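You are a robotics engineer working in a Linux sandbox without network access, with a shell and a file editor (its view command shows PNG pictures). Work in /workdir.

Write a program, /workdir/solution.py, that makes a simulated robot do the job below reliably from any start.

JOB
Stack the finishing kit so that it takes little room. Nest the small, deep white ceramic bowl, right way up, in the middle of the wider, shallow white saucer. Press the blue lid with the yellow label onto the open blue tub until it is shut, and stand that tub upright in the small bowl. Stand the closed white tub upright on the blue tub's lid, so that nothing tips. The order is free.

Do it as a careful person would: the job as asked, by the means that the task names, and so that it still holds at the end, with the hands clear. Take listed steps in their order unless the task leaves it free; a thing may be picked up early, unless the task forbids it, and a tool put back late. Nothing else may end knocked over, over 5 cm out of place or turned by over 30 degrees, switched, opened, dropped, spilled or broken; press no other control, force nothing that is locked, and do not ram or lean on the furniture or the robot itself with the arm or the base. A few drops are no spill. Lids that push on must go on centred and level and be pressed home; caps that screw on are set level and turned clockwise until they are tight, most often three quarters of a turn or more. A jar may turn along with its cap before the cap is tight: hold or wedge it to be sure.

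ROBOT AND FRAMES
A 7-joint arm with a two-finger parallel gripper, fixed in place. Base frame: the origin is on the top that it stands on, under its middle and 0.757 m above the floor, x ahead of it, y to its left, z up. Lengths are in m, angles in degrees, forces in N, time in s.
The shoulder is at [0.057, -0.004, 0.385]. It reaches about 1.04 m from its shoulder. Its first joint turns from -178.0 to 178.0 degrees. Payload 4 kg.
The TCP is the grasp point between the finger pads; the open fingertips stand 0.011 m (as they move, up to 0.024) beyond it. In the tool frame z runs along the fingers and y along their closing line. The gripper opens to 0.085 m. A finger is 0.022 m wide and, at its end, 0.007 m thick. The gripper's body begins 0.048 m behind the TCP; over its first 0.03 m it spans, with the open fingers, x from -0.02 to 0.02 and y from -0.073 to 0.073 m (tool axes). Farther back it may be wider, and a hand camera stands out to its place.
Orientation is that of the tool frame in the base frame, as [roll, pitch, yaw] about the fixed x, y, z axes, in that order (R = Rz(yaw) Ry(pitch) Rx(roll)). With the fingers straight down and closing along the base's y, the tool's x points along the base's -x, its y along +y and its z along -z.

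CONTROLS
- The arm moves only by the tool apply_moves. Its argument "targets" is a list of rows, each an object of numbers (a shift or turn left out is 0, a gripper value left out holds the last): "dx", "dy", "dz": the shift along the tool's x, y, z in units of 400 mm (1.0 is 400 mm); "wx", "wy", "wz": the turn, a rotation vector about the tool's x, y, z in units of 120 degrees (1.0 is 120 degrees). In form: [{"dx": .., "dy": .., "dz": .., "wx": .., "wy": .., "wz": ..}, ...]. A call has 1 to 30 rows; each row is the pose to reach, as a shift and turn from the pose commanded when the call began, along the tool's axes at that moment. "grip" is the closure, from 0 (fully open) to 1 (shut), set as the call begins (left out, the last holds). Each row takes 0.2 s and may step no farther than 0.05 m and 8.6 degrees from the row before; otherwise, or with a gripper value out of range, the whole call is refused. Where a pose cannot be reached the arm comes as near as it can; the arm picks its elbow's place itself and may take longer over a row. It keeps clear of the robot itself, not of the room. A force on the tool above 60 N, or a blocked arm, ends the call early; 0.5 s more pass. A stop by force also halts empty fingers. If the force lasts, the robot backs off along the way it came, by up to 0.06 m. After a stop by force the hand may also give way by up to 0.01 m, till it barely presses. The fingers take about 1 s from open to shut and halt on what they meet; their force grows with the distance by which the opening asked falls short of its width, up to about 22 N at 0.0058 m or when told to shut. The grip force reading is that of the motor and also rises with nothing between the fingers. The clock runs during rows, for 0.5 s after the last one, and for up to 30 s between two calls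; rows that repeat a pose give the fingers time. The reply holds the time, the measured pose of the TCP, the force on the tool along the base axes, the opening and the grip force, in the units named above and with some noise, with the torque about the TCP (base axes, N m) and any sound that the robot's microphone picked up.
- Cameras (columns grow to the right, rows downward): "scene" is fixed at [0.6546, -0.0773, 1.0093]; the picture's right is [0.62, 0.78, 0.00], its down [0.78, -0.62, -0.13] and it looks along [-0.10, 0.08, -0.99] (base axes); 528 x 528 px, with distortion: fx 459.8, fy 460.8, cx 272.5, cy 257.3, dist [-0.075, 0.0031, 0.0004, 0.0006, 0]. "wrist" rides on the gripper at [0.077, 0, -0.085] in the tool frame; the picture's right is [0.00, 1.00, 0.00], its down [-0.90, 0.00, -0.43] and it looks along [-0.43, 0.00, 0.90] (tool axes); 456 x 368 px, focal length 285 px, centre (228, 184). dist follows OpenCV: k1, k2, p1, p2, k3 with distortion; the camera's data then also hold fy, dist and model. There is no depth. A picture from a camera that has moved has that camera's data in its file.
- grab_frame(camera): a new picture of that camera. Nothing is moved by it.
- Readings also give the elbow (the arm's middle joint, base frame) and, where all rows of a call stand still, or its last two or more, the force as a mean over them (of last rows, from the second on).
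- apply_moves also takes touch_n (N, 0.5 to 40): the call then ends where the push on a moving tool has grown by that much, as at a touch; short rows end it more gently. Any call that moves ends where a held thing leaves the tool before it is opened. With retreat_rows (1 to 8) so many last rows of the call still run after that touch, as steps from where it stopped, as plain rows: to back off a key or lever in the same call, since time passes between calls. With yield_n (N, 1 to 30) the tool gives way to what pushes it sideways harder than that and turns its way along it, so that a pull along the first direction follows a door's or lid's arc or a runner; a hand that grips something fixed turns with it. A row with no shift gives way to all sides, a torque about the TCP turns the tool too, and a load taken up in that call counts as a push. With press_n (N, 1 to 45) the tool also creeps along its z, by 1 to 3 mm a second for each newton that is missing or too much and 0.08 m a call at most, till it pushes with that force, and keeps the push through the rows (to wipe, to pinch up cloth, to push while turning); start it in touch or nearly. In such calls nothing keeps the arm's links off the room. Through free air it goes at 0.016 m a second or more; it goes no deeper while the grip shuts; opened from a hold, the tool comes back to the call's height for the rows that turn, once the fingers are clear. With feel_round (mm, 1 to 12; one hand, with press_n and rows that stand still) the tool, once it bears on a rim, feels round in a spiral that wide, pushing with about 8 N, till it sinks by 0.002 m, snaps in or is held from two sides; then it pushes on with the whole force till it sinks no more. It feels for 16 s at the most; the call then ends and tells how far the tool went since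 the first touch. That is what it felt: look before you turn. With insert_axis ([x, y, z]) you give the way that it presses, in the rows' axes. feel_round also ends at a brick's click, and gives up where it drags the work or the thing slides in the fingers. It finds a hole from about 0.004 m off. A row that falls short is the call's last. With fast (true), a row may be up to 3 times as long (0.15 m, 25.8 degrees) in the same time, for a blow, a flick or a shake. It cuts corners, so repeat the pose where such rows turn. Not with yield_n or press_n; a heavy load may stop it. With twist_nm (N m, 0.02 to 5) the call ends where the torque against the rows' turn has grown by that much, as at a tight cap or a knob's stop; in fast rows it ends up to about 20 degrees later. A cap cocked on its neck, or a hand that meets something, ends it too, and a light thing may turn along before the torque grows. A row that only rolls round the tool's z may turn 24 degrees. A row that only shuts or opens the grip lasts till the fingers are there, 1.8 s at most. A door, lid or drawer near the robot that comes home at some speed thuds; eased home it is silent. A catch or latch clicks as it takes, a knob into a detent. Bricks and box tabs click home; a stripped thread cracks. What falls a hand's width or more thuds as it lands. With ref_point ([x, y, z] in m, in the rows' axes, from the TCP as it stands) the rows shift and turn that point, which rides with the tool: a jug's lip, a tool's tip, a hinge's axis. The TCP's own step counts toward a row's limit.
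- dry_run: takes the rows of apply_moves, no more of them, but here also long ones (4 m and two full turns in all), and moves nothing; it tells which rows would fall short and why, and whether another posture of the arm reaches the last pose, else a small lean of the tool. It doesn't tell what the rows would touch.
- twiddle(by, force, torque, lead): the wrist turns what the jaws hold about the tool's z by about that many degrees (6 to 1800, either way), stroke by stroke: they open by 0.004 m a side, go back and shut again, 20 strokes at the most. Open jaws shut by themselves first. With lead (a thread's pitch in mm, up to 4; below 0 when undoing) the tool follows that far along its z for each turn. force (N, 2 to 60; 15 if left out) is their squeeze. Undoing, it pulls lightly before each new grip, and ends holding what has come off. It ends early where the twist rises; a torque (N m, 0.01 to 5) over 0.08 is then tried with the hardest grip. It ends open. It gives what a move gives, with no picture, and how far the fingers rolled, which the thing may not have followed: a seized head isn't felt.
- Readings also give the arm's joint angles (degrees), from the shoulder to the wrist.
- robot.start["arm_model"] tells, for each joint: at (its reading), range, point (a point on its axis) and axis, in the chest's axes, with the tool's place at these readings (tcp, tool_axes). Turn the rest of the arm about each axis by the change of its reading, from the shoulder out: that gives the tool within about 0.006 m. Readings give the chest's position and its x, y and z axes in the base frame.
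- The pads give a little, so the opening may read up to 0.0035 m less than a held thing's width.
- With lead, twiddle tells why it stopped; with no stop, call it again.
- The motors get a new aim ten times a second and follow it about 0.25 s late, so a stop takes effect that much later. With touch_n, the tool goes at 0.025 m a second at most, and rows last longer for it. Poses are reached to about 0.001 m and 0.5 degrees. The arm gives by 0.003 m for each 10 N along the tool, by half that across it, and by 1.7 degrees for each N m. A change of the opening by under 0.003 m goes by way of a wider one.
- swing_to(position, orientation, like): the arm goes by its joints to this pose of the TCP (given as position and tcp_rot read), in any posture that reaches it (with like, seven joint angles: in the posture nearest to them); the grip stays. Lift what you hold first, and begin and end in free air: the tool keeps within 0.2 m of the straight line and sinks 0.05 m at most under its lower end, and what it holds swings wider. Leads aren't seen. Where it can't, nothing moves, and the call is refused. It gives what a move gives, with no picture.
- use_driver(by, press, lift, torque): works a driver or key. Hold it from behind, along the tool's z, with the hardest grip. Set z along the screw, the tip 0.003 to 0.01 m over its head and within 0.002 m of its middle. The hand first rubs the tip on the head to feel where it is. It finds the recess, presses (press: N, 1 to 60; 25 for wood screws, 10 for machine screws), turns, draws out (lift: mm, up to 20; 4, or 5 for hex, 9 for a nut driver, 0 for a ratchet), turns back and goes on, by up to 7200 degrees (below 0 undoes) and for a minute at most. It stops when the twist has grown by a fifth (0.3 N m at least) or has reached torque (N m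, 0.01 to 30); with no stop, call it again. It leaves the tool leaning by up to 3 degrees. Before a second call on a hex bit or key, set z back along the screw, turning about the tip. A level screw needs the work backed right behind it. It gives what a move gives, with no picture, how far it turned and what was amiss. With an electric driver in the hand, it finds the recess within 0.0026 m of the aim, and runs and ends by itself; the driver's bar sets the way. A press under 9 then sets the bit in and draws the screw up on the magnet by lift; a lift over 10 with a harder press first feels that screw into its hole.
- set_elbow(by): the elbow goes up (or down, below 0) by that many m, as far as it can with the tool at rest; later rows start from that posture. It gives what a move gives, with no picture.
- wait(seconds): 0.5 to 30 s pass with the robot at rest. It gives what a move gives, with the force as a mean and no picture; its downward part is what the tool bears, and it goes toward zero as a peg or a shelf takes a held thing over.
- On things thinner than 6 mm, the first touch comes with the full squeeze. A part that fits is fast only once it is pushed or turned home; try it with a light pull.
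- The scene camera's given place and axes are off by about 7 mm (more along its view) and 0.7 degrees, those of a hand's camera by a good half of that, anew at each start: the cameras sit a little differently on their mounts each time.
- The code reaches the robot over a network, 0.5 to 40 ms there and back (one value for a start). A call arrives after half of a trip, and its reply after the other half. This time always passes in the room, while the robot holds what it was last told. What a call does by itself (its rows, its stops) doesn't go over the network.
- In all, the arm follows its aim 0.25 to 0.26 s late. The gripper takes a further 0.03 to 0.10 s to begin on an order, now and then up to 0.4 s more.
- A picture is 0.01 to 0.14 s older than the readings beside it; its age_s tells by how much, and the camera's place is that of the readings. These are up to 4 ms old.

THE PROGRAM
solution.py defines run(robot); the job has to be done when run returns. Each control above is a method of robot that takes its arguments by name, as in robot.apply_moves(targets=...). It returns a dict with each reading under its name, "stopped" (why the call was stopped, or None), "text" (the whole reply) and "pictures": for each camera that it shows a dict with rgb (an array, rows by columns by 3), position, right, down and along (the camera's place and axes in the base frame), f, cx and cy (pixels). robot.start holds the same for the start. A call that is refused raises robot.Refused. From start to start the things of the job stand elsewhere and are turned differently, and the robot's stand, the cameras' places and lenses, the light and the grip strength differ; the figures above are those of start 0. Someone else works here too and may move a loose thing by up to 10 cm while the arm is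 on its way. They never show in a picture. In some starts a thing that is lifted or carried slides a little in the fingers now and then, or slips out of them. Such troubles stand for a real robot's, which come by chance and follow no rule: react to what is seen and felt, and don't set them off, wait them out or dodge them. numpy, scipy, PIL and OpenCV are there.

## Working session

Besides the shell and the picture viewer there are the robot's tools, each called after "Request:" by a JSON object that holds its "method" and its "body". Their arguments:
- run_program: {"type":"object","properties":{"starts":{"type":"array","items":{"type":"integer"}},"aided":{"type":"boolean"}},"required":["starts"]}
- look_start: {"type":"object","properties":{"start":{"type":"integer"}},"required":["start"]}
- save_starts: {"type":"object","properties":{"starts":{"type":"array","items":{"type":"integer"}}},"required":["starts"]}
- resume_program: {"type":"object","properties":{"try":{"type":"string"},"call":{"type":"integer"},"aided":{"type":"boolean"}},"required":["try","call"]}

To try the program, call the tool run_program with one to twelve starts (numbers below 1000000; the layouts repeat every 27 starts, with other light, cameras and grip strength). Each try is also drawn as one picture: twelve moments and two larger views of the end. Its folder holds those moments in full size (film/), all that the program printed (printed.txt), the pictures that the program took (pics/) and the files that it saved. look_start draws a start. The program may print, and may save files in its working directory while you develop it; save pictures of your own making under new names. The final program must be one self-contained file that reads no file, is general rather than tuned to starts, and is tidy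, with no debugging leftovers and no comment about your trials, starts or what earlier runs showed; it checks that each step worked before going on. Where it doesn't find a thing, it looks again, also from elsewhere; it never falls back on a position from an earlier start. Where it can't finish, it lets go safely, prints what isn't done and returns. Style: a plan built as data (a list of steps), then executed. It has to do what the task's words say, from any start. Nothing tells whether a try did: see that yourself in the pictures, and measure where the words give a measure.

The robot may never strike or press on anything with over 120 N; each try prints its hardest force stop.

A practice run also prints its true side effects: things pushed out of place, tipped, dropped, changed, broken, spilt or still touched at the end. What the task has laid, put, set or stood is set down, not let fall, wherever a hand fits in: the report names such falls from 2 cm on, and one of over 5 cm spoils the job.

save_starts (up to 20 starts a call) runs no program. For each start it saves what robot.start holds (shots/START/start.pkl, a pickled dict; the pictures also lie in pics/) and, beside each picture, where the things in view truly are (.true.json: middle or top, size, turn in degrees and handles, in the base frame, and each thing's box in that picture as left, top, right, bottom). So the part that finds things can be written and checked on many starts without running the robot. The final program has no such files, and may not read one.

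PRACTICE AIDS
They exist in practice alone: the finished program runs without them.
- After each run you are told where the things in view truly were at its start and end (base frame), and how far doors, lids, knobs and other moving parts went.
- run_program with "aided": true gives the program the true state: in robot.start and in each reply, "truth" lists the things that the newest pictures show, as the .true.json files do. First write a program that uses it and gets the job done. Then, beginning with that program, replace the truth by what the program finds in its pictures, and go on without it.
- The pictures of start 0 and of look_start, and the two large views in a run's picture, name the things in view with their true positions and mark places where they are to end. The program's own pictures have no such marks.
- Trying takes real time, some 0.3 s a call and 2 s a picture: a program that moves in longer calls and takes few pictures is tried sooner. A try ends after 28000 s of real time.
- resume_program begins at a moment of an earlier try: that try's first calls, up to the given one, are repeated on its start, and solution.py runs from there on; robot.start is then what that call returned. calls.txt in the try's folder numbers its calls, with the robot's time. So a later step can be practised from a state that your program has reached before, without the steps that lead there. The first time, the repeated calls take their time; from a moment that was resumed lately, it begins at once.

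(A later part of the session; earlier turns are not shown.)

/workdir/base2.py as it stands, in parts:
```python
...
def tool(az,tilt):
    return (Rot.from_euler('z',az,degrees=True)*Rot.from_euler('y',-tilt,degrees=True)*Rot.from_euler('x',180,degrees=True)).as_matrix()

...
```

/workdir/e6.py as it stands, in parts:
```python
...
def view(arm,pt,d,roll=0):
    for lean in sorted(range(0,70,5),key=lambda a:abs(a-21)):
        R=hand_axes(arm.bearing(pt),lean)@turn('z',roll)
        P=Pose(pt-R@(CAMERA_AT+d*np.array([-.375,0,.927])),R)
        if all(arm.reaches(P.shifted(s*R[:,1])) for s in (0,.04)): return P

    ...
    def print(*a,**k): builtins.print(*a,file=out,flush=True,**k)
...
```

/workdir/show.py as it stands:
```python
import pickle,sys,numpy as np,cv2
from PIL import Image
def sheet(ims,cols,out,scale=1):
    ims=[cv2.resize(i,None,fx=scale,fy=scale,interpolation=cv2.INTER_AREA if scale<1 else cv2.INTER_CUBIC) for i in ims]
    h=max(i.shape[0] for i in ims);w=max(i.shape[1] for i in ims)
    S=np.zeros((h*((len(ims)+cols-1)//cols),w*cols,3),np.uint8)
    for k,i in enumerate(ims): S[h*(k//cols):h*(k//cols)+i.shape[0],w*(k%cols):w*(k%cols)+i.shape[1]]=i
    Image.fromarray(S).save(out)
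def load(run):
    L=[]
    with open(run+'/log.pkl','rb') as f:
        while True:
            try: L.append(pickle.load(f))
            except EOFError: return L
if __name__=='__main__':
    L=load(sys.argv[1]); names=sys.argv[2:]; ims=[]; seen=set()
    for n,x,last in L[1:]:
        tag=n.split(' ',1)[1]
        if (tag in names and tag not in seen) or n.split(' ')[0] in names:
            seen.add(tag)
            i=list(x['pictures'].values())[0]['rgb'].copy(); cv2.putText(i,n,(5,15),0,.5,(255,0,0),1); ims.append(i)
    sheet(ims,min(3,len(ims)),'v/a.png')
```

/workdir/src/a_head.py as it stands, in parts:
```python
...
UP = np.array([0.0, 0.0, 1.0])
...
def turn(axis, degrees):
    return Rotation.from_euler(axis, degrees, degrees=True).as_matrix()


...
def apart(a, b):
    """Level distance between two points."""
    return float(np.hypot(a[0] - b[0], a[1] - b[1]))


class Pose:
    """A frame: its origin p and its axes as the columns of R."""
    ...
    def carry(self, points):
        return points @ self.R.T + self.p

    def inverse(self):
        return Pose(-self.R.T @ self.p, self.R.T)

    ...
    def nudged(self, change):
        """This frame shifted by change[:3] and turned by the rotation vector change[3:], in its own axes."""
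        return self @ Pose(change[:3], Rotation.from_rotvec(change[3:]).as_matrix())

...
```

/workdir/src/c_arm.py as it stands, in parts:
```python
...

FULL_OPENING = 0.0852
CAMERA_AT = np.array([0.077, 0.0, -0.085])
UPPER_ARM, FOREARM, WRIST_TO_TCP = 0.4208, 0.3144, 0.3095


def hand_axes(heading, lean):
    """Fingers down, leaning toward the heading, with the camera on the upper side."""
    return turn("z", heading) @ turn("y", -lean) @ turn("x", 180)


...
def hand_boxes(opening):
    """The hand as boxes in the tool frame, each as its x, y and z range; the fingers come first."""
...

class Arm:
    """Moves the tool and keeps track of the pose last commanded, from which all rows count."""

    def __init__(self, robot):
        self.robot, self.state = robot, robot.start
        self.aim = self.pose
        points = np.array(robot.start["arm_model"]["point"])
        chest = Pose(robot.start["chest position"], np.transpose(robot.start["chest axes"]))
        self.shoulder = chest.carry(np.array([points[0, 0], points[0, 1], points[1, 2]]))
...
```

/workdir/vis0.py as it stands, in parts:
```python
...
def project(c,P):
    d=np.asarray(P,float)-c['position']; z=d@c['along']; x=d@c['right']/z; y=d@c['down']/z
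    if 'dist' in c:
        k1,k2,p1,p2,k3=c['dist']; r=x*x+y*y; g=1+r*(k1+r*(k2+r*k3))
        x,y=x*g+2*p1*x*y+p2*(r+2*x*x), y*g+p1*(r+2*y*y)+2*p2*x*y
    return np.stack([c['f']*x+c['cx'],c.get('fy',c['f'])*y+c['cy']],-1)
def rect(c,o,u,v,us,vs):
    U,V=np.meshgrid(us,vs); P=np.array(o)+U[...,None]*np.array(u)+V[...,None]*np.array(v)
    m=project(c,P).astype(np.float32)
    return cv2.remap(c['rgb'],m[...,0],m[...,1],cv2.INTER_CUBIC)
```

Request:
{"method": "run_program", "body": {"starts": [15,33,37,43,44,46,47,52], "aided": true}}

```text
start 15: the program ran to its end; ended at 158 s after 91 calls; force stops 0; side effects: none; picture: runs/009_start15/film.png
truly, at the start (base frame, m): dip dish middle [0.865, -0.127, 0.012], turned 26.0 degrees; trinket dish middle [0.757, -0.309, 0.009], turned -63.0 degrees; flux tub middle [0.614, -0.009, 0.008], turned 135.0 degrees; flux tub lid middle [0.636, -0.255, 0.002], turned 45.0 degrees; amplifier power switch middle [0.408, 0.193, 0.2], turned to -18.0 degrees (shut -18.0, open 18.0); amplifier volume knob middle [0.359, 0.153, 0.196], turned to 135.0 degrees (shut 0.0, open 270.0); amplifier gain knob middle [0.315, 0.109, 0.196], turned to 135.0 degrees (shut 0.0, open 270.0); practice amplifier middle [0.325, 0.155, 0.093], turned 45.0 degrees; input jack plug middle [0.28, 0.071, 0.196], turned 45.0 degrees; soldering heat knob middle [0.54, 0.234, 0.08], turned to 0.0 degrees (shut 0.0, open 270.0); soldering power switch middle [0.578, 0.267, 0.084], turned to -18.0 degrees (shut -18.0, open 18.0); white wax dauber middle [0.513, 0.117, 0.032], turned 45.0 degrees; soldering station middle [0.534, 0.265, 0.035], turned 45.0 degrees; grey oil dauber middle [0.559, 0.078, 0.032], turned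 45.0 degrees; practice amplifier cord middle [0.318, 0.332, 0.02]; soldering station cord middle [0.42, 0.391, 0.013]
truly, at the end (base frame, m): dip dish middle [0.836, -0.213, 0.012], turned 25.0 degrees; trinket dish middle [0.757, -0.309, 0.009], turned -63.0 degrees; flux tub middle [0.614, -0.009, 0.008], turned 135.0 degrees; flux tub lid middle [0.635, -0.26, 0.002], turned 45.0 degrees; brown flux dauber middle [0.757, -0.142, 0.032], turned 45.0 degrees; wiring jig middle [0.7, -0.078, 0.015], turned 53.0 degrees; rosewood offcut middle [0.544, -0.134, 0.001], turned 41.0 degrees; soldering iron cord middle [0.754, 0.083, 0.003]; soldering iron middle [0.649, 0.108, 0.031], turned 45.0 degrees; soldering iron rest middle [0.663, 0.094, 0.017], turned 45.0 degrees; guitar pick middle [0.518, -0.347, 0.001], turned 85.0 degrees; microfibre cloth middle [0.445, -0.011, 0.0]
truly, parts that move: amplifier power switch turns from -18 (shut) to 18 (open) degrees: -18 at the start, -18 to -18 on the way, -18 at the end; amplifier volume knob turns from 0 (shut) to 270 (open) degrees: 135 at the start, 135 to 135 on the way, 135 at the end; amplifier gain knob turns from 0 (shut) to 270 (open) degrees: 135 at the start, 135 to 135 on the way, 135 at the end; soldering heat knob turns from 0 (shut) to 270 (open) degrees: 0 at the start, 0 to 0 on the way, 0 at the end; soldering power switch turns from -18 (shut) to 18 (open) degrees: -18 at the start, -18 to -18 on the way, -18 at the end; bass tailpiece stud turns from -720 (shut) to 720 (open) degrees: -0 at the start, -0 to -0 on the way, -0 at the end; tailpiece slides from -3 (shut) to 3 (open) mm: 0 at the start, 0 to 0 on the way, 0 at the end; treble tailpiece stud turns from -720 (shut) to 720 (open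) degrees: -0 at the start, -0 to -0 on the way, -0 at the end

start 33: the program ran to its end; ended at 153 s after 88 calls; force stops 0; side effects: none; picture: runs/009_start33/film.png
truly, at the start (base frame, m): dip dish middle [0.948, -0.08, 0.015], turned -107.0 degrees; trinket dish middle [0.555, 0.031, 0.012], turned -56.0 degrees; flux tub middle [0.734, 0.23, 0.011], turned -9.0 degrees; wax tub middle [0.38, 0.0, 0.014], turned 0.0 degrees; flux tub lid middle [0.67, 0.17, 0.005], turned 0.0 degrees; guitar pick middle [0.521, 0.188, 0.004], turned 40.0 degrees; wax tub lid middle [0.38, 0.0, 0.026], turned 0.0 degrees; rosewood offcut middle [0.69, 0.32, 0.004], turned -4.0 degrees; brown flux dauber middle [0.835, 0.165, 0.035], turned 0.0 degrees; guitar jack plug middle [0.505, 0.474, 0.01], turned 0.0 degrees; wiring jig middle [0.84, 0.25, 0.018], turned 8.0 degrees
truly, at the end (base frame, m): dip dish middle [0.949, -0.077, 0.015], turned -105.0 degrees; trinket dish middle [0.555, 0.031, 0.012], turned -56.0 degrees; flux tub middle [0.734, 0.23, 0.011], turned -9.0 degrees; flux tub lid middle [0.67, 0.172, 0.005], turned 0.0 degrees; brown flux dauber middle [0.835, 0.165, 0.035], turned 0.0 degrees; wiring jig middle [0.84, 0.25, 0.018], turned 8.0 degrees; soldering iron cord middle [0.992, 0.326, 0.006]; soldering iron middle [0.935, 0.418, 0.034], turned 0.0 degrees
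truly, parts that move: capo lever turns from 0 (shut) to 25 (open) degrees: -0 at the start, -0 to -0 on the way, -0 at the end; tailpiece slides from -3 (shut) to 3 (open) mm: 0 at the start, 0 to 0 on the way, 0 at the end

start 37: the program ran to its end; ended at 154 s after 88 calls; force stops 0; side effects: none; picture: runs/009_start37/film.png
truly, at the start (base frame, m): dip dish middle [0.91, -0.091, 0.015], turned -49.0 degrees; trinket dish middle [0.677, -0.023, 0.012], turned 77.0 degrees; flux tub middle [0.693, 0.23, 0.011], turned 169.0 degrees; wax tub middle [0.38, 0.0, 0.014], turned 0.0 degrees; flux tub lid middle [0.67, 0.17, 0.005], turned 0.0 degrees; wax tub lid middle [0.38, 0.0, 0.026], turned 0.0 degrees; guitar pick middle [0.521, 0.188, 0.004], turned 40.0 degrees; brown flux dauber middle [0.835, 0.165, 0.035], turned 0.0 degrees
truly, at the end (base frame, m): dip dish middle [0.911, -0.087, 0.015], turned -47.0 degrees; trinket dish middle [0.677, -0.023, 0.012], turned 77.0 degrees; flux tub middle [0.751, 0.206, 0.011], turned 169.0 degrees; wax tub middle [0.381, 0.001, 0.014], turned 0.0 degrees; flux tub lid middle [0.67, 0.172, 0.005], turned 0.0 degrees; brown flux dauber middle [0.835, 0.165, 0.035], turned 0.0 degrees; wiring jig middle [0.84, 0.25, 0.018], turned 8.0 degrees; soldering iron cord middle [0.992, 0.326, 0.006]; rosewood offcut middle [0.69, 0.32, 0.004], turned -4.0 degrees
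truly, parts that move: bass tailpiece stud turns from -720 (shut) to 720 (open) degrees: -0 at the start, -0 to -0 on the way, -0 at the end; capo lever turns from 0 (shut) to 25 (open) degrees: -0 at the start, -0 to -0 on the way, -0 at the end; tailpiece slides from -3 (shut) to 3 (open) mm: 0 at the start, 0 to 0 on the way, 0 at the end

start 43: the program ran to its end; ended at 186 s after 122 calls; force stops 0; side effects: none; picture: runs/009_start43/film.png
truly, at the start (base frame, m): dip dish middle [0.971, -0.089, 0.015], turned 67.0 degrees; trinket dish middle [0.625, -0.068, 0.012], turned 176.0 degrees; flux tub middle [0.658, 0.238, 0.011], turned 37.0 degrees; flux tub lid middle [0.72, 0.17, 0.005], turned 0.0 degrees; wax tub lid middle [0.43, 0.0, 0.026], turned 0.0 degrees
truly, at the end (base frame, m): dip dish middle [0.997, -0.017, 0.015], turned 60.0 degrees; trinket dish middle [0.625, -0.068, 0.012], turned 176.0 degrees; flux tub middle [0.658, 0.238, 0.011], turned 37.0 degrees; flux tub lid middle [0.689, 0.163, 0.005], turned 2.0 degrees; brown flux dauber middle [0.885, 0.165, 0.035], turned 0.0 degrees; wiring jig middle [0.89, 0.25, 0.018], turned 8.0 degrees; soldering iron cord middle [1.042, 0.326, 0.006]; soldering iron middle [0.985, 0.418, 0.034], turned 0.0 degrees; soldering iron rest middle [0.985, 0.397, 0.02], turned 0.0 degrees; rosewood offcut middle [0.74, 0.32, 0.004], turned -4.0 degrees

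start 44: the program ran to its end; ended at 172 s after 106 calls; force stops 0; side effects: none; picture: runs/009_start44/film.png
truly, at the start (base frame, m): dip dish middle [0.862, -0.036, 0.015], turned 55.0 degrees; trinket dish middle [0.674, -0.018, 0.012], turned -111.0 degrees; flux tub middle [0.837, 0.237, 0.011], turned -33.0 degrees; flux tub lid middle [0.77, 0.17, 0.005], turned 0.0 degrees; wax tub lid middle [0.48, 0.0, 0.026], turned 0.0 degrees
truly, at the end (base frame, m): dip dish middle [0.944, -0.05, 0.015], turned 49.0 degrees; trinket dish middle [0.674, -0.018, 0.012], turned -111.0 degrees; flux tub middle [0.837, 0.237, 0.011], turned -33.0 degrees; flux tub lid middle [0.771, 0.167, 0.005], turned 2.0 degrees; brown flux dauber middle [0.935, 0.165, 0.035], turned 0.0 degrees; wiring jig middle [0.94, 0.25, 0.018], turned 8.0 degrees; rosewood offcut middle [0.79, 0.32, 0.004], turned -4.0 degrees; guitar pick middle [0.621, 0.188, 0.004], turned 40.0 degrees; soldering iron cord middle [1.092, 0.326, 0.006]; soldering iron middle [1.035, 0.418, 0.034], turned 0.0 degrees; soldering iron rest middle [1.035, 0.397, 0.02], turned 0.0 degrees
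truly, parts that move: bass tailpiece stud turns from -720 (shut) to 720 (open) degrees: -0 at the start, -0 to -0 on the way, -0 at the end; capo lever turns from 0 (shut) to 25 (open) degrees: -0 at the start, -0 to -0 on the way, -0 at the end; tailpiece slides from -3 (shut) to 3 (open) mm: 0 at the start, 0 to 0 on the way, 0 at the end

start 46: the program ran to its end; ended at 148 s after 88 calls; force stops 0; side effects: none; picture: runs/009_start46/film.png
truly, at the start (base frame, m): dip dish middle [0.768, -0.083, 0.015], turned 96.0 degrees; trinket dish middle [0.602, -0.016, 0.012], turned 118.0 degrees; flux tub middle [0.804, 0.236, 0.011], turned 14.0 degrees; wax tub middle [0.48, 0.0, 0.014], turned 0.0 degrees; flux tub lid middle [0.77, 0.17, 0.005], turned 0.0 degrees; bass tailpiece stud middle [0.348, 0.398, 0.079], turned to -0.0 degrees (shut -720.0, open 720.0); tailpiece middle [0.352, 0.44, 0.076], slid to 0.0 (shut -0.003, open 0.003); treble tailpiece stud middle [0.355, 0.482, 0.079], turned to -0.0 degrees (shut -720.0, open 720.0); guitar volume knob middle [0.376, 0.52, 0.078], turned to 300.0 degrees (shut 0.0, open 300.0); electric guitar middle [0.008, 0.467, 0.047], turned -5.0 degrees; guitar strap middle [0.248, 0.309, 0.009]; guitar bass-cut knob middle [0.413, 0.559, 0.071], turned to 0.0 degrees (shut 0.0, open 300.0); notched straightedge middle [0.212, 0.279, 0.004], turned -15.0 degrees; guitar tone knob middle [0.353, 0.565, 0.074], turned to 300.0 degrees (shut 0.0, open 300.0); guitar pick middle [0.621, 0.188, 0.004], turned 40.0 degrees; guitar jack plug middle [0.605, 0.474, 0.01], turned 0.0 degrees
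truly, at the end (base frame, m): dip dish middle [0.768, -0.082, 0.015], turned 96.0 degrees; trinket dish middle [0.602, -0.016, 0.012], turned 118.0 degrees; flux tub middle [0.804, 0.236, 0.011], turned 14.0 degrees; flux tub lid middle [0.771, 0.168, 0.005], turned 0.0 degrees; brown flux dauber middle [0.935, 0.165, 0.035], turned 0.0 degrees; guitar pick middle [0.621, 0.188, 0.004], turned 40.0 degrees; wiring jig middle [0.94, 0.25, 0.018], turned 8.0 degrees; rosewood offcut middle [0.79, 0.32, 0.004], turned -4.0 degrees
truly, parts that move: bass tailpiece stud turns from -720 (shut) to 720 (open) degrees: -0 at the start, -0 to -0 on the way, -0 at the end; tailpiece slides from -3 (shut) to 3 (open) mm: 0 at the start, 0 to 0 on the way, 0 at the end; treble tailpiece stud turns from -720 (shut) to 720 (open) degrees: -0 at the start, -0 to -0 on the way, -0 at the end; guitar volume knob turns from 0 (shut) to 300 (open) degrees: 300 at the start, 300 to 300 on the way, 300 at the end; guitar bass-cut knob turns from 0 (shut) to 300 (open) degrees: 0 at the start, 0 to 0 on the way, 0 at the end; guitar tone knob turns from 0 (shut) to 300 (open) degrees: 300 at the start, 300 to 300 on the way, 300 at the end; capo lever turns from 0 (shut) to 25 (open) degrees: -0 at the start, -0 to -0 on the way, -0 at the end

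start 47: the program ran to its end; ended at 180 s after 112 calls; force stops 0; side effects: none; picture: runs/009_start47/film.png
truly, at the start (base frame, m): dip dish middle [0.963, -0.016, 0.015], turned 92.0 degrees; trinket dish middle [0.695, -0.072, 0.012], turned 170.0 degrees; flux tub middle [0.713, 0.239, 0.011], turned 45.0 degrees; flux tub lid middle [0.67, 0.17, 0.005], turned 0.0 degrees; tailpiece middle [0.252, 0.44, 0.076], slid to 0.0 (shut -0.003, open 0.003); guitar pick middle [0.521, 0.188, 0.004], turned 40.0 degrees; guitar jack plug middle [0.505, 0.474, 0.01], turned 0.0 degrees; guitar bass-cut knob middle [0.313, 0.559, 0.071], turned to 0.0 degrees (shut 0.0, open 300.0); rosewood offcut middle [0.69, 0.32, 0.004], turned -4.0 degrees; guitar tone knob middle [0.253, 0.565, 0.074], turned to 300.0 degrees (shut 0.0, open 300.0); electric guitar middle [-0.092, 0.467, 0.047], turned -5.0 degrees; guitar strap middle [0.148, 0.309, 0.009]; input jack plug middle [0.648, 0.652, 0.199], turned 0.0 degrees; wax tub lid middle [0.38, 0.0, 0.026], turned 0.0 degrees; microfibre cloth middle [0.707, 0.478, 0.003]; guitar lead middle [0.501, 0.671, 0.044]
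truly, at the end (base frame, m): dip dish middle [0.993, 0.066, 0.015], turned 91.0 degrees; trinket dish middle [0.695, -0.072, 0.012], turned 170.0 degrees; flux tub middle [0.713, 0.239, 0.011], turned 45.0 degrees; flux tub lid middle [0.675, 0.172, 0.005], turned 1.0 degrees; wiring jig middle [0.84, 0.25, 0.018], turned 8.0 degrees; soldering iron cord middle [0.992, 0.326, 0.006]; soldering iron middle [0.935, 0.418, 0.034], turned 0.0 degrees; soldering iron rest middle [0.935, 0.397, 0.02], turned 0.0 degrees; rosewood offcut middle [0.69, 0.32, 0.004], turned -4.0 degrees; grey oil dauber middle [0.85, 0.46, 0.035], turned 0.0 degrees
truly, parts that move: tailpiece slides from -3 (shut) to 3 (open) mm: 0 at the start, 0 to 0 on the way, 0 at the end; guitar bass-cut knob turns from 0 (shut) to 300 (open) degrees: 0 at the start, 0 to 0 on the way, 0 at the end; guitar tone knob turns from 0 (shut) to 300 (open) degrees: 300 at the start, 300 to 300 on the way, 300 at the end; capo lever turns from 0 (shut) to 25 (open) degrees: -0 at the start, -0 to -0 on the way, -0 at the end

start 52: the program ran to its end; ended at 160 s after 97 calls; force stops 0; side effects: none; picture: runs/009_start52/film.png
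truly, at the start (base frame, m): dip dish middle [0.884, -0.013, 0.015], turned -43.0 degrees; trinket dish middle [0.628, 0.012, 0.012], turned 124.0 degrees; flux tub middle [0.718, 0.242, 0.011], turned 40.0 degrees; wax tub middle [0.48, 0.0, 0.014], turned 0.0 degrees; flux tub lid middle [0.77, 0.17, 0.005], turned 0.0 degrees; wax tub lid middle [0.48, 0.0, 0.026], turned 0.0 degrees
truly, at the end (base frame, m): dip dish middle [0.885, -0.01, 0.015], turned -49.0 degrees; trinket dish middle [0.628, 0.012, 0.012], turned 124.0 degrees; flux tub middle [0.718, 0.242, 0.011], turned 40.0 degrees; flux tub lid middle [0.772, 0.17, 0.005], turned 0.0 degrees; brown flux dauber middle [0.935, 0.165, 0.035], turned 0.0 degrees; wiring jig middle [0.94, 0.25, 0.018], turned 8.0 degrees; guitar pick middle [0.621, 0.188, 0.004], turned 40.0 degrees; rosewood offcut middle [0.79, 0.32, 0.004], turned -4.0 degrees; wax tub lid middle [0.48, 0.001, 0.026], turned 0.0 degrees; soldering iron cord middle [1.092, 0.326, 0.006]; soldering iron middle [1.035, 0.418, 0.034], turned 0.0 degrees; soldering iron rest middle [1.035, 0.397, 0.02], turned 0.0 degrees
truly, parts that move: bass tailpiece stud turns from -720 (shut) to 720 (open) degrees: -0 at the start, -0 to -0 on the way, -0 at the end; capo lever turns from 0 (shut) to 25 (open) degrees: -0 at the start, -0 to -0 on the way, -0 at the end; tailpiece slides from -3 (shut) to 3 (open) mm: 0 at the start, 0 to 0 on the way, 0 at the end
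```

```bash
cd /workdir; for d in runs/009_*; do echo -n $d; sed 's/  */ /g' $d/out.txt; done
```

```text
runs/009_start15
lid lean 0: t2 [0 0 0] 0 w48.6 | 
wax lean 8: t2 [1 0 1] 0 w48.0 | 
bowl lean 0: t2 [0 0 0] 2 w4.0 | t14 [-1 1 -2] 2 w4.0 | 
runs/009_start33
lid lean 0: t2 [-1 -1 0] 0 w48.0 | 
wax lean 0: t2 [0 1 0] 0 w48.0 | 
bowl lean 24: t2 [1 0 0] 1 w5.1 | 
runs/009_start37
lid lean 0: t2 [-1 0 0] 0 w48.4 | 
wax lean 0: t2 [0 0 0] 0 w48.1 | 
bowl lean 12: t2 [ 0 0 -1] 1 w4.5 | 
runs/009_start43
lid lean 0: t2 [ 0 0 -1] 0 w47.7 | LOST t12 moved [-5. -2. 1.] tilt 0
lid lean 0: t2 [0 0 0] 0 w47.4 | LOST t8 moved [-25. -4. 0.] tilt 0
wax lean 0: t2 [1 1 0] 0 w48.1 | 
bowl lean 32: t3 [-18 -59 -56] 0 w0.2 | LOST t2 moved [ -3. -62. -20.] tilt 0
bowl lean 40: t2 [ 1 0 -3] 1 w3.0 | 
runs/009_start44
lid lean 4: t2 [0 0 0] 0 w47.7 | 
wax lean 0: t2 [0 0 1] 0 w48.2 | 
bowl lean 0: LOST t1 moved [-82. 15. -0.] tilt 0
bowl lean 24: t2 [0 0 0] 1 w4.6 | t13 [ 0 -1 -2] 2 w3.9 | 
runs/009_start46
lid lean 4: t2 [-1 -1 0] 0 w48.3 | 
wax lean 0: t2 [0 0 0] 0 w48.1 | 
bowl lean 0: t2 [ 0 1 -1] 2 w3.7 | 
runs/009_start47
lid lean 0: t2 [0 0 0] 0 w47.8 | 
wax lean 0: t2 [0 0 0] 0 w48.1 | 
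bowl lean 28: LOST t1 moved [-30. -85. -0.] tilt 0
bowl lean 40: t2 [0 1 0] 0 w3.6 | t12 [ 0 0 -5] 2 w2.9 | 
runs/009_start52
lid lean 4: t2 [0 0 0] 0 w47.6 | 
wax lean 0: t2 [0 0 0] 0 w47.9 | 
bowl lean 4: t2 [ 0 1 -1] 2 w5.4 | t8 [ 0 1 -2] 3 w5.1 | 
```

```bash
cd /workdir; grep -B3 -h "left the tool" runs/009_start43/trace.txt | cut -c1-88; grep -h "left the tool" runs/009_start43/trace.txt | grep -o "stopped in row [0-9]*"; python3 - <<'E'
from show import *
for s,name in ((15,'dip dish'),(43,'dip dish'),(44,'dip dish'),(47,'dip dish'),(37,'flux tub')):
    L=load(f'runs/009_start{s}'); prev=None; print('start',s)
    for n,x,last in L[1:]:
        t=[t for t in x['truth'] if t['name']==name]
        if not t: continue
        c=np.array(t[0]['centre']); d=np.linalg.norm(np.array(last['position'])-c)
        if (prev is not None and np.linalg.norm(c-prev)>.005 and 'held' not in n) or (d<.12 and 'held' not in n): print('  ',n,last['clock'],c,'dist %.3f'%d,last['grip_width'])
        prev=c
E
for d in runs/009_*; do grep -m1 "'grip': 1.0" $d/trace.txt | grep -o "w 0.0[0-9]* [0-9.]*"; done | tr '\n' ' '
```

```text
22 apply t33.8 [0.7201, 0.1675, 0.0591] F [0.4, 0.1, -0.5] w 0.0477 21.4  q [9, 73, -14,
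23 apply t35.8 [0.6739, 0.1582, 0.0587] F [-0.5, 0.8, 0.4] w 0.0477 21.7  q [8, 66, -13,
24 apply t37.7 [0.72, 0.1696, 0.0578] F [0.3, -0.9, 0.4] w 0.0477 21.7  q [9, 73, -13, 4
25 apply t39.6 [0.6725, 0.1567, 0.0563] F [0.5, -0.8, 0.5] w 0.0002 17.1  q [8, 67, -14,
--
43 pic wrist held lid
44 apply t63.3 [0.666, 0.1547, 0.0581] F [0.5, 0.1, 1.3] w 0.0474 21.9  q [8, 65, -13, 6
45 apply t65.2 [0.7143, 0.1695, 0.0569] F [-0.3, 0.3, -0.4] w 0.0474 21.3  q [9, 72, -13
46 apply t67.3 [0.6663, 0.1547, 0.0598] F [0.0, 0.0, 0.0] w 0.0 16.6  q [8, 65, -13, 64,
stopped in row 7
stopped in row 7
start 15
   70 hover bowl 121.4 [ 0.837 -0.216  0.012] dist 0.144 0.0224
   72 hover bowl 123.4 [ 0.837 -0.216  0.012] dist 0.092 0.0224
   76 closed bowl 130.0 [ 0.837 -0.215  0.012] dist 0.050 0.004
start 43
   84 hover bowl 128.9 [ 0.971 -0.089  0.015] dist 0.094 0.0218
   86 hover bowl 130.1 [ 0.971 -0.089  0.015] dist 0.094 0.0218
   90 closed bowl 136.9 [ 0.985 -0.022  0.025] dist 0.045 0.0002
   94 lost bowl 140.8 [ 0.996 -0.017  0.015] dist 0.087 0.0002
   102 hover bowl 150.8 [ 0.996 -0.017  0.015] dist 0.093 0.0223
   104 hover bowl 152.0 [ 0.996 -0.017  0.015] dist 0.093 0.0223
   108 closed bowl 158.7 [ 0.995 -0.017  0.015] dist 0.052 0.0044
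start 44
   68 hover bowl 114.8 [ 0.862 -0.036  0.015] dist 0.091 0.0223
   70 hover bowl 116.0 [ 0.862 -0.036  0.015] dist 0.091 0.0223
   74 closed bowl 122.6 [ 0.944 -0.052  0.015] dist 0.124 0.0
   77 lost bowl 125.3 [ 0.944 -0.052  0.015] dist 0.109 0.0
   85 hover bowl 137.0 [ 0.944 -0.052  0.015] dist 0.094 0.0222
   87 hover bowl 138.1 [ 0.944 -0.052  0.015] dist 0.094 0.0222
   91 closed bowl 144.9 [ 0.944 -0.05   0.015] dist 0.051 0.0046
start 47
   72 hover bowl 121.6 [ 0.963 -0.016  0.015] dist 0.096 0.0216
   74 hover bowl 122.8 [ 0.963 -0.016  0.015] dist 0.096 0.0216
   80 closed bowl 131.9 [0.993 0.069 0.015] dist 0.081 0.0
   83 lost bowl 135.1 [0.993 0.069 0.015] dist 0.063 0.0
   91 hover bowl 145.3 [0.993 0.069 0.015] dist 0.092 0.0217
   93 hover bowl 146.5 [0.993 0.069 0.015] dist 0.092 0.0217
   97 closed bowl 153.1 [0.993 0.068 0.015] dist 0.052 0.0036
start 37
   12 hover lid 21.2 [0.693 0.23  0.011] dist 0.092 0.0573
   14 hover lid 22.4 [0.693 0.23  0.011] dist 0.092 0.0573
   18 closed lid 29.1 [0.751 0.206 0.011] dist 0.089 0.0484
w 0.0486 28.8 w 0.048 24.9 w 0.0484 28.8 w 0.0477 21.5 w 0.0477 37.5 w 0.0483 32.7 w 0.0478 25.3 w 0.0476 20.7 
```

```bash
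cd /workdir; cat > data.py <<'E'
import pickle,json,glob,numpy as np
from show import load
NAMES={'bowl':'dip dish','saucer':'trinket dish','tub':'flux tub','lid':'flux tub lid','wax':'wax tub lid'}
HALF={'bowl':.015,'saucer':.012,'tub':.0105,'lid':.005,'wax':.026}
def feet(things):
    return {k:np.array(t['centre'])-[0,0,HALF[k]] for t in things for k,v in NAMES.items() if t['name']==v}
def layouts():
    L={}
    for s in range(40):
        for c in ('scene','wrist'): L.setdefault(s%27,{}).update(feet(json.load(open(f'shots/{s}/pics/000_{c}.true.json'))['things']))
    for l,T in L.items():
        if 'wax' not in T:
            T['wax']={15:np.array([.551,-.58,-.003]),18:np.array([.304,.304,0])}.get(l,np.array([.8,.08,-.003]) if T['lid'][2]<-.002 else T['lid']-[.29,.17,0])
    return L
def scenes():
    L=layouts()
    for d in sorted(glob.glob('shots/*'),key=lambda x:int(x[6:])):
        s=int(d[6:]); yield s,pickle.load(open(d+'/start.pkl','rb')),L[s%27]
def wrists(pattern,prefix):
    for run in sorted(glob.glob('runs/'+pattern)):
        for n,x,last in load(run)[1:]:
            tag=n.split(' ',1)[1]
            if 'wrist' in x['pictures'] and tag.startswith(prefix): yield run[5:],n,x['pictures']['wrist'],feet(x.get('truth',[])),last
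E
cat > t1.py <<'E'
from data import *; from vis0 import *; import cv2
def feat(rgb):
    r,g,b=np.log(rgb.astype(np.float32)+6).transpose(2,0,1)
    F=np.dstack([(r+g+b)/3,b-r,g-r]); m=(F[...,1]<-.5)&(F[...,1]>-1.3)&(F[...,2]<-.2)&(F[...,2]>-.55)&(F[...,0]>3.6)
    w=np.median(F[m],0); return F-w,w,m.mean()
TOP={'bowl':.029,'saucer':.023,'tub':.021,'lid':.01,'wax':.031}
RAD={'bowl':(.015,.033,.040,.048),'saucer':(.015,.04,.052,.061),'tub':(.008,.014,.0192,.025),'lid':(.012,.021,.029),'wax':(.012,.021,.030)}
a=np.linspace(0,2*np.pi,48,endpoint=False); N=np.c_[np.cos(a),np.sin(a),0*a]
def stats(items):
    S={};W=[]
    for c,T in items:
        F,w,fr=feat(c['rgb']); W.append([*w,fr])
        for k,p in T.items():
            for r in RAD[k]:
                uv=(project(c,p+[0,0,TOP[k]]+r*N)-.5).astype(np.float32)
                if uv.min()<0 or uv[:,1].max()>230 and 'dist' not in c or uv[:,0].max()>455 and 'dist' not in c: continue
                S.setdefault((k,r),[]).append(np.median(cv2.remap(F,uv[None,:,0],uv[None,:,1],1)[0],0))
    print('wood',np.percentile(W,[0,50,100],axis=0).round(2).T.tolist())
    for k,v in sorted(S.items()): print(k,len(v),' '.join(str(x) for x in np.percentile(v,[3,50,97],axis=0).T.round(2).astype(float).round(2).tolist()))
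stats((c,T) for r,n,c,T,l in wrists('00[6-9]*','view'))
stats((d['pictures']['scene'],T) for s,d,T in scenes())
ims=[]
u=np.arange(-.032,.032,.0004)
seen=set()
for r,n,c,T,l in list(wrists('00[67]*','peek lid'))+list(wrists('00[67]*','view tub')):
    if (r,n[-3:]) in seen or 'tub' not in T: continue
    seen.add((r,n[-3:])); im=rect(c,T['tub']+[0,0,.021],[1,0,0],[0,-1,0],u,u); F=feat(c['rgb'])[0]
    c2=dict(c,rgb=np.repeat(np.clip(F[...,1:2]*110+80,0,255).astype(np.uint8),3,2))
    ims.append(np.vstack([im,rect(c2,T['tub']+[0,0,.021],[1,0,0],[0,-1,0],u,u)]))
from show import sheet; sheet(ims[:12],6,'v/a.png')
E
python3 t1.py
```

```text
wood [[4.25, 4.55, 4.82], [-0.79, -0.71, -0.57], [-0.31, -0.27, -0.2], [0.0, 0.52, 0.7]]
('bowl', 0.015) 23 [0.23, 0.34, 0.52] [0.54, 0.58, 0.66] [0.22, 0.23, 0.27]
('bowl', 0.033) 18 [0.14, 0.29, 0.53] [0.54, 0.58, 0.67] [0.22, 0.24, 0.28]
('bowl', 0.04) 18 [-0.01, 0.33, 0.75] [0.51, 0.57, 0.66] [0.22, 0.23, 0.27]
('bowl', 0.048) 18 [-0.26, -0.17, 0.08] [-0.02, 0.02, 0.19] [-0.01, 0.01, 0.07]
('lid', 0.012) 19 [0.26, 0.37, 0.55] [-0.0, 0.02, 0.15] [0.12, 0.13, 0.17]
('lid', 0.021) 19 [-0.28, -0.17, 0.05] [0.11, 0.47, 1.23] [0.13, 0.21, 0.51]
('lid', 0.029) 18 [-0.26, -0.12, 0.1] [-0.0, 0.02, 0.15] [-0.0, 0.01, 0.06]
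('saucer', 0.015) 14 [0.5, 0.62, 0.82] [0.54, 0.58, 0.67] [0.21, 0.23, 0.26]
('saucer', 0.04) 9 [0.49, 0.6, 0.8] [0.54, 0.58, 0.67] [0.21, 0.23, 0.27]
('saucer', 0.052) 8 [0.39, 0.58, 0.88] [0.51, 0.55, 0.67] [0.2, 0.22, 0.26]
('saucer', 0.061) 3 [-0.2, -0.19, -0.18] [-0.02, -0.01, 0.01] [-0.02, -0.0, 0.0]
('tub', 0.008) 21 [-0.42, -0.15, 0.04] [-0.4, -0.28, -0.16] [-0.14, -0.11, -0.07]
('tub', 0.014) 21 [-0.45, -0.29, -0.03] [-0.33, -0.22, -0.01] [-0.13, -0.11, -0.05]
('tub', 0.0192) 19 [-0.4, -0.2, 0.01] [0.02, 0.12, 0.45] [0.0, 0.02, 0.1]
('tub', 0.025) 18 [-0.35, -0.15, 0.02] [-0.01, 0.09, 0.21] [-0.0, 0.02, 0.06]
('wax', 0.012) 16 [0.48, 0.58, 0.79] [0.44, 0.45, 0.56] [0.18, 0.19, 0.24]
('wax', 0.021) 16 [0.37, 0.63, 0.86] [0.44, 0.53, 0.63] [0.18, 0.21, 0.25]
('wax', 0.03) 16 [-0.15, -0.12, 0.12] [-0.01, 0.01, 0.12] [-0.02, 0.0, 0.05]
wood [[4.15, 4.51, 4.75], [-0.82, -0.69, -0.56], [-0.31, -0.26, -0.21], [0.0, 0.27, 0.43]]
('bowl', 0.015) 40 [0.26, 0.36, 0.54] [0.54, 0.57, 0.65] [0.22, 0.24, 0.26]
('bowl', 0.033) 40 [0.11, 0.29, 0.48] [0.52, 0.57, 0.61] [0.21, 0.23, 0.25]
('bowl', 0.04) 40 [-0.09, 0.13, 0.5] [0.07, 0.51, 0.57] [0.03, 0.2, 0.23]
('bowl', 0.048) 40 [-0.3, -0.14, 0.17] [-0.01, 0.03, 0.42] [-0.0, 0.01, 0.17]
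('lid', 0.012) 40 [-0.22, 0.12, 0.39] [0.03, 0.16, 0.46] [0.1, 0.14, 0.2]
('lid', 0.021) 40 [-0.32, -0.1, 0.09] [0.03, 0.24, 0.85] [0.02, 0.14, 0.32]
('lid', 0.029) 40 [-0.24, -0.08, 0.1] [0.02, 0.05, 0.14] [0.01, 0.02, 0.04]
('saucer', 0.015) 40 [0.53, 0.65, 0.76] [0.53, 0.57, 0.62] [0.22, 0.23, 0.25]
('saucer', 0.04) 40 [0.48, 0.6, 0.71] [0.51, 0.57, 0.61] [0.21, 0.23, 0.25]
('saucer', 0.052) 40 [0.14, 0.47, 0.65] [0.29, 0.5, 0.55] [0.11, 0.2, 0.22]
('saucer', 0.061) 40 [-0.23, -0.08, 0.24] [-0.0, 0.04, 0.43] [-0.0, 0.01, 0.17]
('tub', 0.008) 40 [-0.39, -0.19, -0.01] [-0.38, -0.14, 0.11] [-0.13, -0.09, 0.01]
('tub', 0.014) 40 [-0.41, -0.23, -0.05] [-0.22, -0.01, 0.13] [-0.1, -0.04, 0.02]
('tub', 0.0192) 40 [-0.5, -0.23, -0.01] [-0.02, 0.05, 0.19] [-0.02, 0.0, 0.05]
('tub', 0.025) 40 [-0.42, -0.21, 0.0] [0.01, 0.05, 0.17] [-0.0, 0.01, 0.05]
('wax', 0.012) 40 [0.06, 0.63, 0.69] [0.13, 0.46, 0.49] [0.04, 0.19, 0.2]
('wax', 0.021) 40 [-0.01, 0.4, 0.7] [0.02, 0.39, 0.51] [0.01, 0.16, 0.21]
('wax', 0.03) 40 [-0.11, 0.02, 0.13] [-0.01, 0.02, 0.14] [-0.0, 0.01, 0.05]
```

View /workdir/v/a.png

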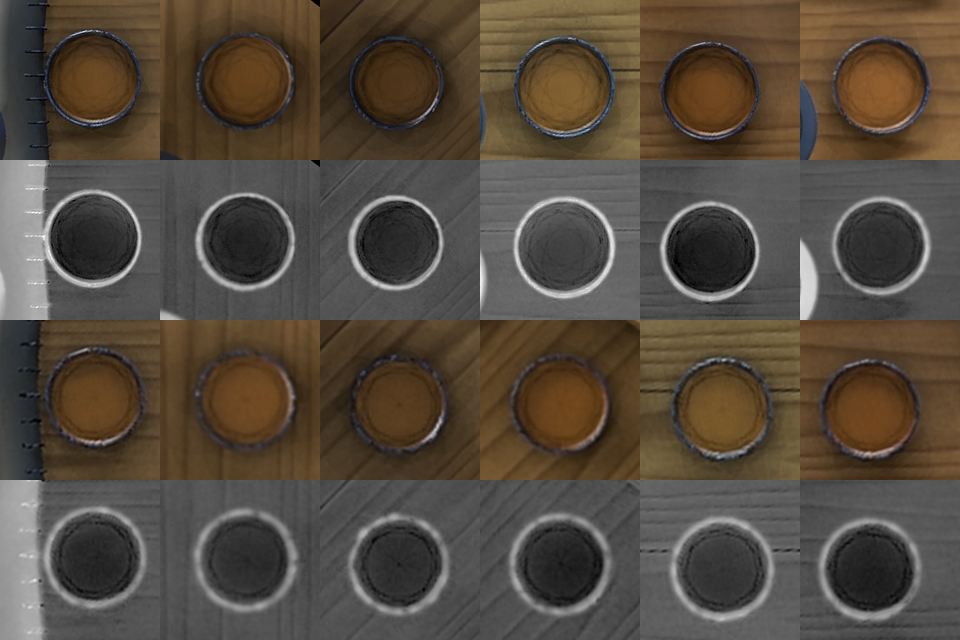

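```bash
cd /workdir; python3 - <<'E'
s=open('src/c_arm.py').read()
a=s.index('def hand_axes'); b=s.index('class Arm')
hand=s[a:b]
open('src/b1_hand.py','w').write('''
# ---------------------------------------------------------------- the hand

FULL_OPENING = 0.0852
CAMERA_AT = np.array([0.077, 0.0, -0.085])


'''+hand.rstrip()+'\n\n')
s=s[:a]+s[b:]
s=s.replace('FULL_OPENING = 0.0852\nCAMERA_AT = np.array([0.077, 0.0, -0.085])\n','')
open('src/c_arm.py','w').write(s)
E
cat > src/b0_parts.py <<'E'

# ---------------------------------------------------------------- the parts of the kit

# Shades are mixes of a pixel's (lightness, blue over red, green over red), as logarithms relative to the bench's wood.
WHITE, BLUE = (1.0, 0.5, 0.0), (0.0, 1.0, 0.0)


@dataclass(frozen=True)
class Edge:
    """A round edge of a part: the outline of some (radius, height) rings, and how a shade steps outward over it."""
    rings: tuple
    shade: tuple
    step: float
    wall: int = 0  # +1 or -1: an outer or inner wall of the same colour hides the edge where that wall is in view


@dataclass(frozen=True)
class Part:
    """A round part of the kit. Its own frame stands in the middle of its foot."""
    name: str
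    radius: float
    height: float
    edges: tuple  # the first one is used in the search
    face: tuple  # the (blue over red, green over red) that shows within that edge


SAUCER = Part("saucer", 0.055, 0.024, (Edge(((0.0547, 0.0225),), WHITE, -0.35),), (0.57, 0.23))
BOWL = Part("small bowl", 0.0425, 0.030, (Edge(((0.0418, 0.0285),), WHITE, -0.30),), (0.57, 0.23))
WHITE_TUB = Part("white tub", 0.024, 0.031, (Edge(((0.0238, 0.030), (0.0238, 0.022)), WHITE, -0.40),), (0.47, 0.20))
BLUE_TUB = Part("blue tub", 0.020, 0.021, (Edge(((0.0182, 0.021),), BLUE, 0.30, -1),
                                           Edge(((0.0200, 0.021),), BLUE, -0.25, +1)), (-0.24, -0.10))
LID = Part("blue lid", 0.024, 0.010, (Edge(((0.0178, 0.0095),), BLUE, 0.60),
                                      Edge(((0.0240, 0.009), (0.0240, 0.001)), BLUE, -0.45)), (0.08, 0.14))
KIT = (LID, BLUE_TUB, BOWL, SAUCER, WHITE_TUB)

E
cat > src/b2_vision.py <<'E'

# ---------------------------------------------------------------- pictures

AROUND = np.array([[np.cos(a), np.sin(a), 0.0] for a in np.radians(np.arange(0, 360, 5))])


def colour_logs(rgb):
    red, green, blue = np.log(rgb.astype(np.float32) + 6).transpose(2, 0, 1)
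    return np.dstack([(red + green + blue) / 3, blue - red, green - red])


def wood_colour(rgb):
    """The commonest colour that is warm enough to be the bench's wood, and the share of the picture that has it."""
    logs = colour_logs(rgb)[::2, ::2].reshape(-1, 3)
    warm = logs[(logs[:, 0] > 3.5) & (np.abs(logs[:, 1] + 0.75) < 0.37) & (np.abs(logs[:, 2] + 0.29) < 0.13)]
    if len(warm) == 0:
        return np.array([4.5, -0.7, -0.27]), 0.0
    return np.median(warm, axis=0), len(warm) / len(logs)


class Picture:
    """One picture with its camera, and a mask of what the hand hides in it."""

    def __init__(self, data, wood, mount=np.zeros(6)):
        self.colours = (colour_logs(data["rgb"]) - wood).astype(np.float32)
        axes = Rotation.from_matrix(np.column_stack([data["right"], data["down"], data["along"]]))
        self.nominal = Pose(data["position"], axes.as_matrix())
        self.camera = self.nominal.nudged(mount)
        self.focal = np.array([data["f"], data.get("fy", data["f"])])
        self.middle = np.array([data["cx"], data["cy"]]) - 0.5
        self.distortion = data.get("dist", np.zeros(5))
        self.clear = np.ones(self.colours.shape[:2], np.float32)

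    def project(self, points, camera=None):
        local = (camera or self.camera).inverse().carry(points)
        depth = np.maximum(local[..., 2], 0.005)
        x, y = np.clip(local[..., 0] / depth, -1.8, 1.8), np.clip(local[..., 1] / depth, -1.8, 1.8)
        k1, k2, p1, p2, k3 = self.distortion
        rr = x * x + y * y
        gain = np.maximum(1 + rr * (k1 + rr * (k2 + rr * k3)), 0.7)
        bent = [x * gain + 2 * p1 * x * y + p2 * (rr + 2 * x * x), y * gain + 2 * p2 * x * y + p1 * (rr + 2 * y * y)]
        return np.stack(bent, axis=-1) * self.focal + self.middle

    def hide(self, points):
        """Masks the convex body that these points span."""
        hull = cv2.convexHull(np.round(self.project(points)).astype(np.int32))
        cv2.fillConvexPoly(self.clear, hull, 0)

    def hide_fingers(self, tool, opening):
        for box in hand_boxes(opening)[:8]:
            self.hide(tool.carry(np.array(list(itertools.product(*box)))))

    def sample(self, pixels):
        """The colours at a grid of pixels, and which of them are in clear view."""
        pixels = pixels.astype(np.float32)
        colours = cv2.remap(self.colours, pixels, None, cv2.INTER_CUBIC, borderMode=cv2.BORDER_REPLICATE)
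        return colours, cv2.remap(self.clear, pixels, None, cv2.INTER_LINEAR) > 0.99

    def grain(self, height):
        """The length that a pixel spans on a level plane at that height."""
        return (self.camera.p[2] - height) / max(-self.camera.R[2, 2], 0.6) / self.focal[0]

    def level_grid(self, height, cell, heading=0.0):
        """A square grid on a level plane, around the place where the camera's axis meets it."""
        axis = self.camera.R[:, 2]
        middle = self.camera.p + axis * (self.camera.p[2] - height) / max(-axis[2], 0.6)
        half = 0.55 * len(self.clear[0]) * self.grain(height)
        u, v = np.meshgrid(*[np.arange(-half, half, cell)] * 2)
        return np.dstack([u, v, 0 * u]) @ turn("z", heading).T + [middle[0], middle[1], height]


# ---------------------------------------------------------------- finding and measuring round parts

@dataclass
class Sighting:
    """Where a part was seen, and how much of its edge bore that out."""
    pose: Pose
    support: float  # the share of the edge in view that was found
    in_view: float  # the share of the edge that was in view


def candidates(picture, part, foot_height):
    """The likeliest places of an upright part in a picture, as (score, foot), the best first."""
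    edge = part.edges[0]
    radius, rise = edge.rings[0]
    cell = max(picture.grain(foot_height + rise), radius / 22)
    grid = picture.level_grid(foot_height + rise, cell)
    colours, clear = picture.sample(picture.project(grid))
    shade = cv2.GaussianBlur(colours @ np.float32(edge.shade), (0, 0), 0.6)
    slope_x, slope_y = (cv2.Sobel(shade, cv2.CV_32F, *order, scale=0.4 / edge.step) for order in ((1, 0), (0, 1)))
    seen = cv2.erode(clear.astype(np.float32), np.ones((3, 3)))
    found, in_view = np.zeros_like(shade), np.zeros_like(shade)
    for x, y, _ in AROUND[::2]:
        step = np.clip(x * slope_x + y * slope_y - 0.7 * np.abs(x * slope_y - y * slope_x), 0, 1) * seen
        shift = np.float32([[1, 0, -x * radius / cell], [0, 1, -y * radius / cell]])
        found += cv2.warpAffine(step, shift, shade.shape[::-1])
        in_view += cv2.warpAffine(seen, shift, shade.shape[::-1])
    size = 2 * int(0.55 * radius / cell) + 1
    face = cv2.blur(colours[..., 1:] * seen[..., None], (size, size)) / (cv2.blur(seen, (size, size))[..., None] + 1e-3)
    off_colour = np.maximum(np.linalg.norm((face - part.face) / [0.2, 0.07], axis=-1) - 1, 0)
    score = found / np.maximum(in_view, 0.6 * len(AROUND[::2])) * np.exp(-off_colour)
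    peaks = np.argwhere((score == ndimage.maximum_filter(score, size)) & (score > 0.1))
    ranked = sorted(peaks, key=lambda peak: -score[tuple(peak)])[:4]
    return [(float(score[tuple(peak)]), grid[tuple(peak)] - rise * UP) for peak in ranked]


def outline(edge, eye):
    """The points of an edge that show to an eye, and their outward directions, all in the part's own frame."""
    rings = np.array([radius * AROUND + rise * UP for radius, rise in edge.rings])
    shadows = (rings - eye)[..., :2] / (eye[2] - rings[..., 2:])
    points = rings[np.argmax(np.sum(shadows * AROUND[:, :2], axis=-1), axis=0), np.arange(len(AROUND))]
    shows = edge.wall * np.sum((eye - points) * AROUND, axis=-1) < 0.03 * eye[2]
    return points[shows], AROUND[shows]


def trace(picture, part, pose, reach):
    """Looks for a part's edges within reach (pixels) of where the pose puts them.

    Gives, for each spot found, its point on the part, its pixel and the pixel direction across the edge,
    and then how many spots were in view and how many were looked for.
    """
    spots, in_view, wanted = [], 0, 0
    offsets = np.arange(-reach - 1, reach + 1.01, 0.25)
    for edge in part.edges:
        points, outward = outline(edge, pose.inverse().carry(picture.camera.p))
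        if len(points) == 0:
            continue
        pixels = picture.project(pose.carry(points))
        across = (picture.project(pose.carry(points + 1e-4 * np.cross(UP, outward))) - pixels) @ [[0, 1], [-1, 0]]
        across /= np.linalg.norm(across, axis=1, keepdims=True)
        colours, clear = picture.sample(pixels[:, None] + offsets[:, None] * across[:, None])
        shade = colours @ np.float32(edge.shade) / edge.step
        steps = ndimage.gaussian_filter1d(shade[:, 8:] - shade[:, :-8], 1.5, axis=1)
        best = np.argmax(np.minimum(steps, 1.5 + 0.2 * steps) - 0.3 * (offsets[4:-4] / reach) ** 2, axis=1)
        best = np.clip(best, 1, steps.shape[1] - 2)
        before, peak, after = (steps[np.arange(len(best)), best + k] for k in (-1, 0, 1))
        fine = np.clip(0.5 * (after - before) / np.maximum(2 * peak - before - after, 1e-6), -3, 3)
        place = pixels + (offsets[4:-4][best] + 0.25 * fine)[:, None] * across
        visible = clear[:, len(offsets) // 2 - 6:len(offsets) // 2 + 7].all(axis=1)
        spots.append(np.hstack([points, place, across])[visible & (peak > 0.3) & (np.abs(fine) < 3)])
        in_view, wanted = in_view + visible.sum(), wanted + len(points)
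    return np.vstack(spots), in_view, wanted


def misses(picture, spots, pose, camera=None):
    """By how many pixels a pose misses each traced spot."""
    return np.sum((picture.project(pose.carry(spots[:, :3]), camera) - spots[:, 3:5]) * spots[:, 5:], axis=1)


def measure(pictures, part, guess, play=0.0, lean=0.0):
    """Fits a part's edges in some pictures. Play (m) and lean (degrees) tell how unsure its height and tilt are."""
    spread = np.array([0.05, 0.05, play + 1e-5, np.radians(lean) + 1e-5, np.radians(lean) + 1e-5])

    def posed(values):
        return guess.nudged(np.r_[values * spread, 0])

    def errors(values):
        pose = posed(values)
        missed = np.concatenate([misses(picture, t[0], pose) for picture, t in zip(pictures, traces)])
        return np.r_[np.arcsinh(missed / 0.5) * 0.5, values]

    values = np.zeros(5)
    for reach in (6, 3, 2):
        traces = [trace(picture, part, posed(values), reach) for picture in pictures]
        values = least_squares(errors, values, x_scale="jac", max_nfev=30).x
    shares = [(np.sum(np.abs(misses(picture, spots, posed(values))) < 0.6 + 0.0004 / picture.grain(guess.p[2]))
               / max(in_view, 1), in_view / wanted) for picture, (spots, in_view, wanted) in zip(pictures, traces)]
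    return Sighting(posed(values), *np.min(shares, axis=0))


def calibrate(pictures, part, poses):
    """Finds how the hand camera truly sits, from pictures of one upright part with its pose as seen in each.

    Gives the camera's shift and turn on its mount, the part's foot, and the worst picture's miss in pixels.
    """
    traces = [trace(picture, part, pose, 2)[0] for picture, pose in zip(pictures, poses)]
    spread = np.array([0.004] * 3 + [0.007] * 3)

    def missed(values):
        return [misses(picture, spots, Pose(values[6:]), picture.nominal.nudged(values[:6]))
                for picture, spots in zip(pictures, traces)]

    def errors(values):
        return np.r_[np.arcsinh(np.concatenate(missed(values)) / 0.5) * 0.5, values[:6] / spread]

    values = least_squares(errors, np.r_[np.zeros(6), poses[0].p], x_scale="jac").x
    return values[:6], values[6:], max(np.median(np.abs(miss)) for miss in missed(values))

E
cat > mk.sh <<'E'
cat src/a_head.py src/b0_parts.py src/b1_hand.py src/b2_vision.py src/b3_*.py src/c_arm.py src/d_*.py > core.py 2>/dev/null; true
E
sh mk.sh
cat > t2.py <<'E'
from core import *; from data import *; import time
K={'bowl':BOWL,'saucer':SAUCER,'tub':BLUE_TUB,'lid':LID,'wax':WHITE_TUB}
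R={k:[] for k in K}; t=time.time()
for s,d,T in scenes():
    c=d['pictures']['scene']; w,sh=wood_colour(c['rgb']); p=Picture(c,w)
    if sh<.15: print('wood',s,w,sh)
    for k,part in K.items():
        C=candidates(p,part,0); ok=[i for i,(sc,f) in enumerate(C) if apart(f,T[k])<.04]
        bad=[sc for sc,f in C if apart(f,T[k])>=.04]
        R[k].append((C[ok[0]][0] if ok else 0,max(bad+[0]),apart(C[ok[0]][1],T[k]) if ok else 0))
        if not ok or ok[0]: print(s,k,ok,[(round(a,2),f[:2].round(2).tolist()) for a,f in C])
for k,v in R.items(): v=np.array(v); print(k,'true',np.percentile(v[:,0],[0,10,50]).round(2),'false',np.percentile(v[:,1],[50,90,100]).round(2),'err',v[:,2].max().round(3))
print(time.time()-t)
E
python3 t2.py
```

```text
wood 23 [ 4.3727384  -0.561955   -0.16989899] 0.12623393021120294
bowl true [0.79 0.92 0.97] false [0.57 0.66 0.69] err 0.024
saucer true [0.83 0.98 1.  ] false [0.6  0.7  0.88] err 0.027
tub true [0.55 0.66 0.82] false [0.3  0.47 0.74] err 0.022
lid true [0.57 0.72 0.89] false [0.26 0.32 0.42] err 0.022
wax true [0.79 0.95 1.  ] false [0.62 0.7  0.74] err 0.026
120.30343675613403
```

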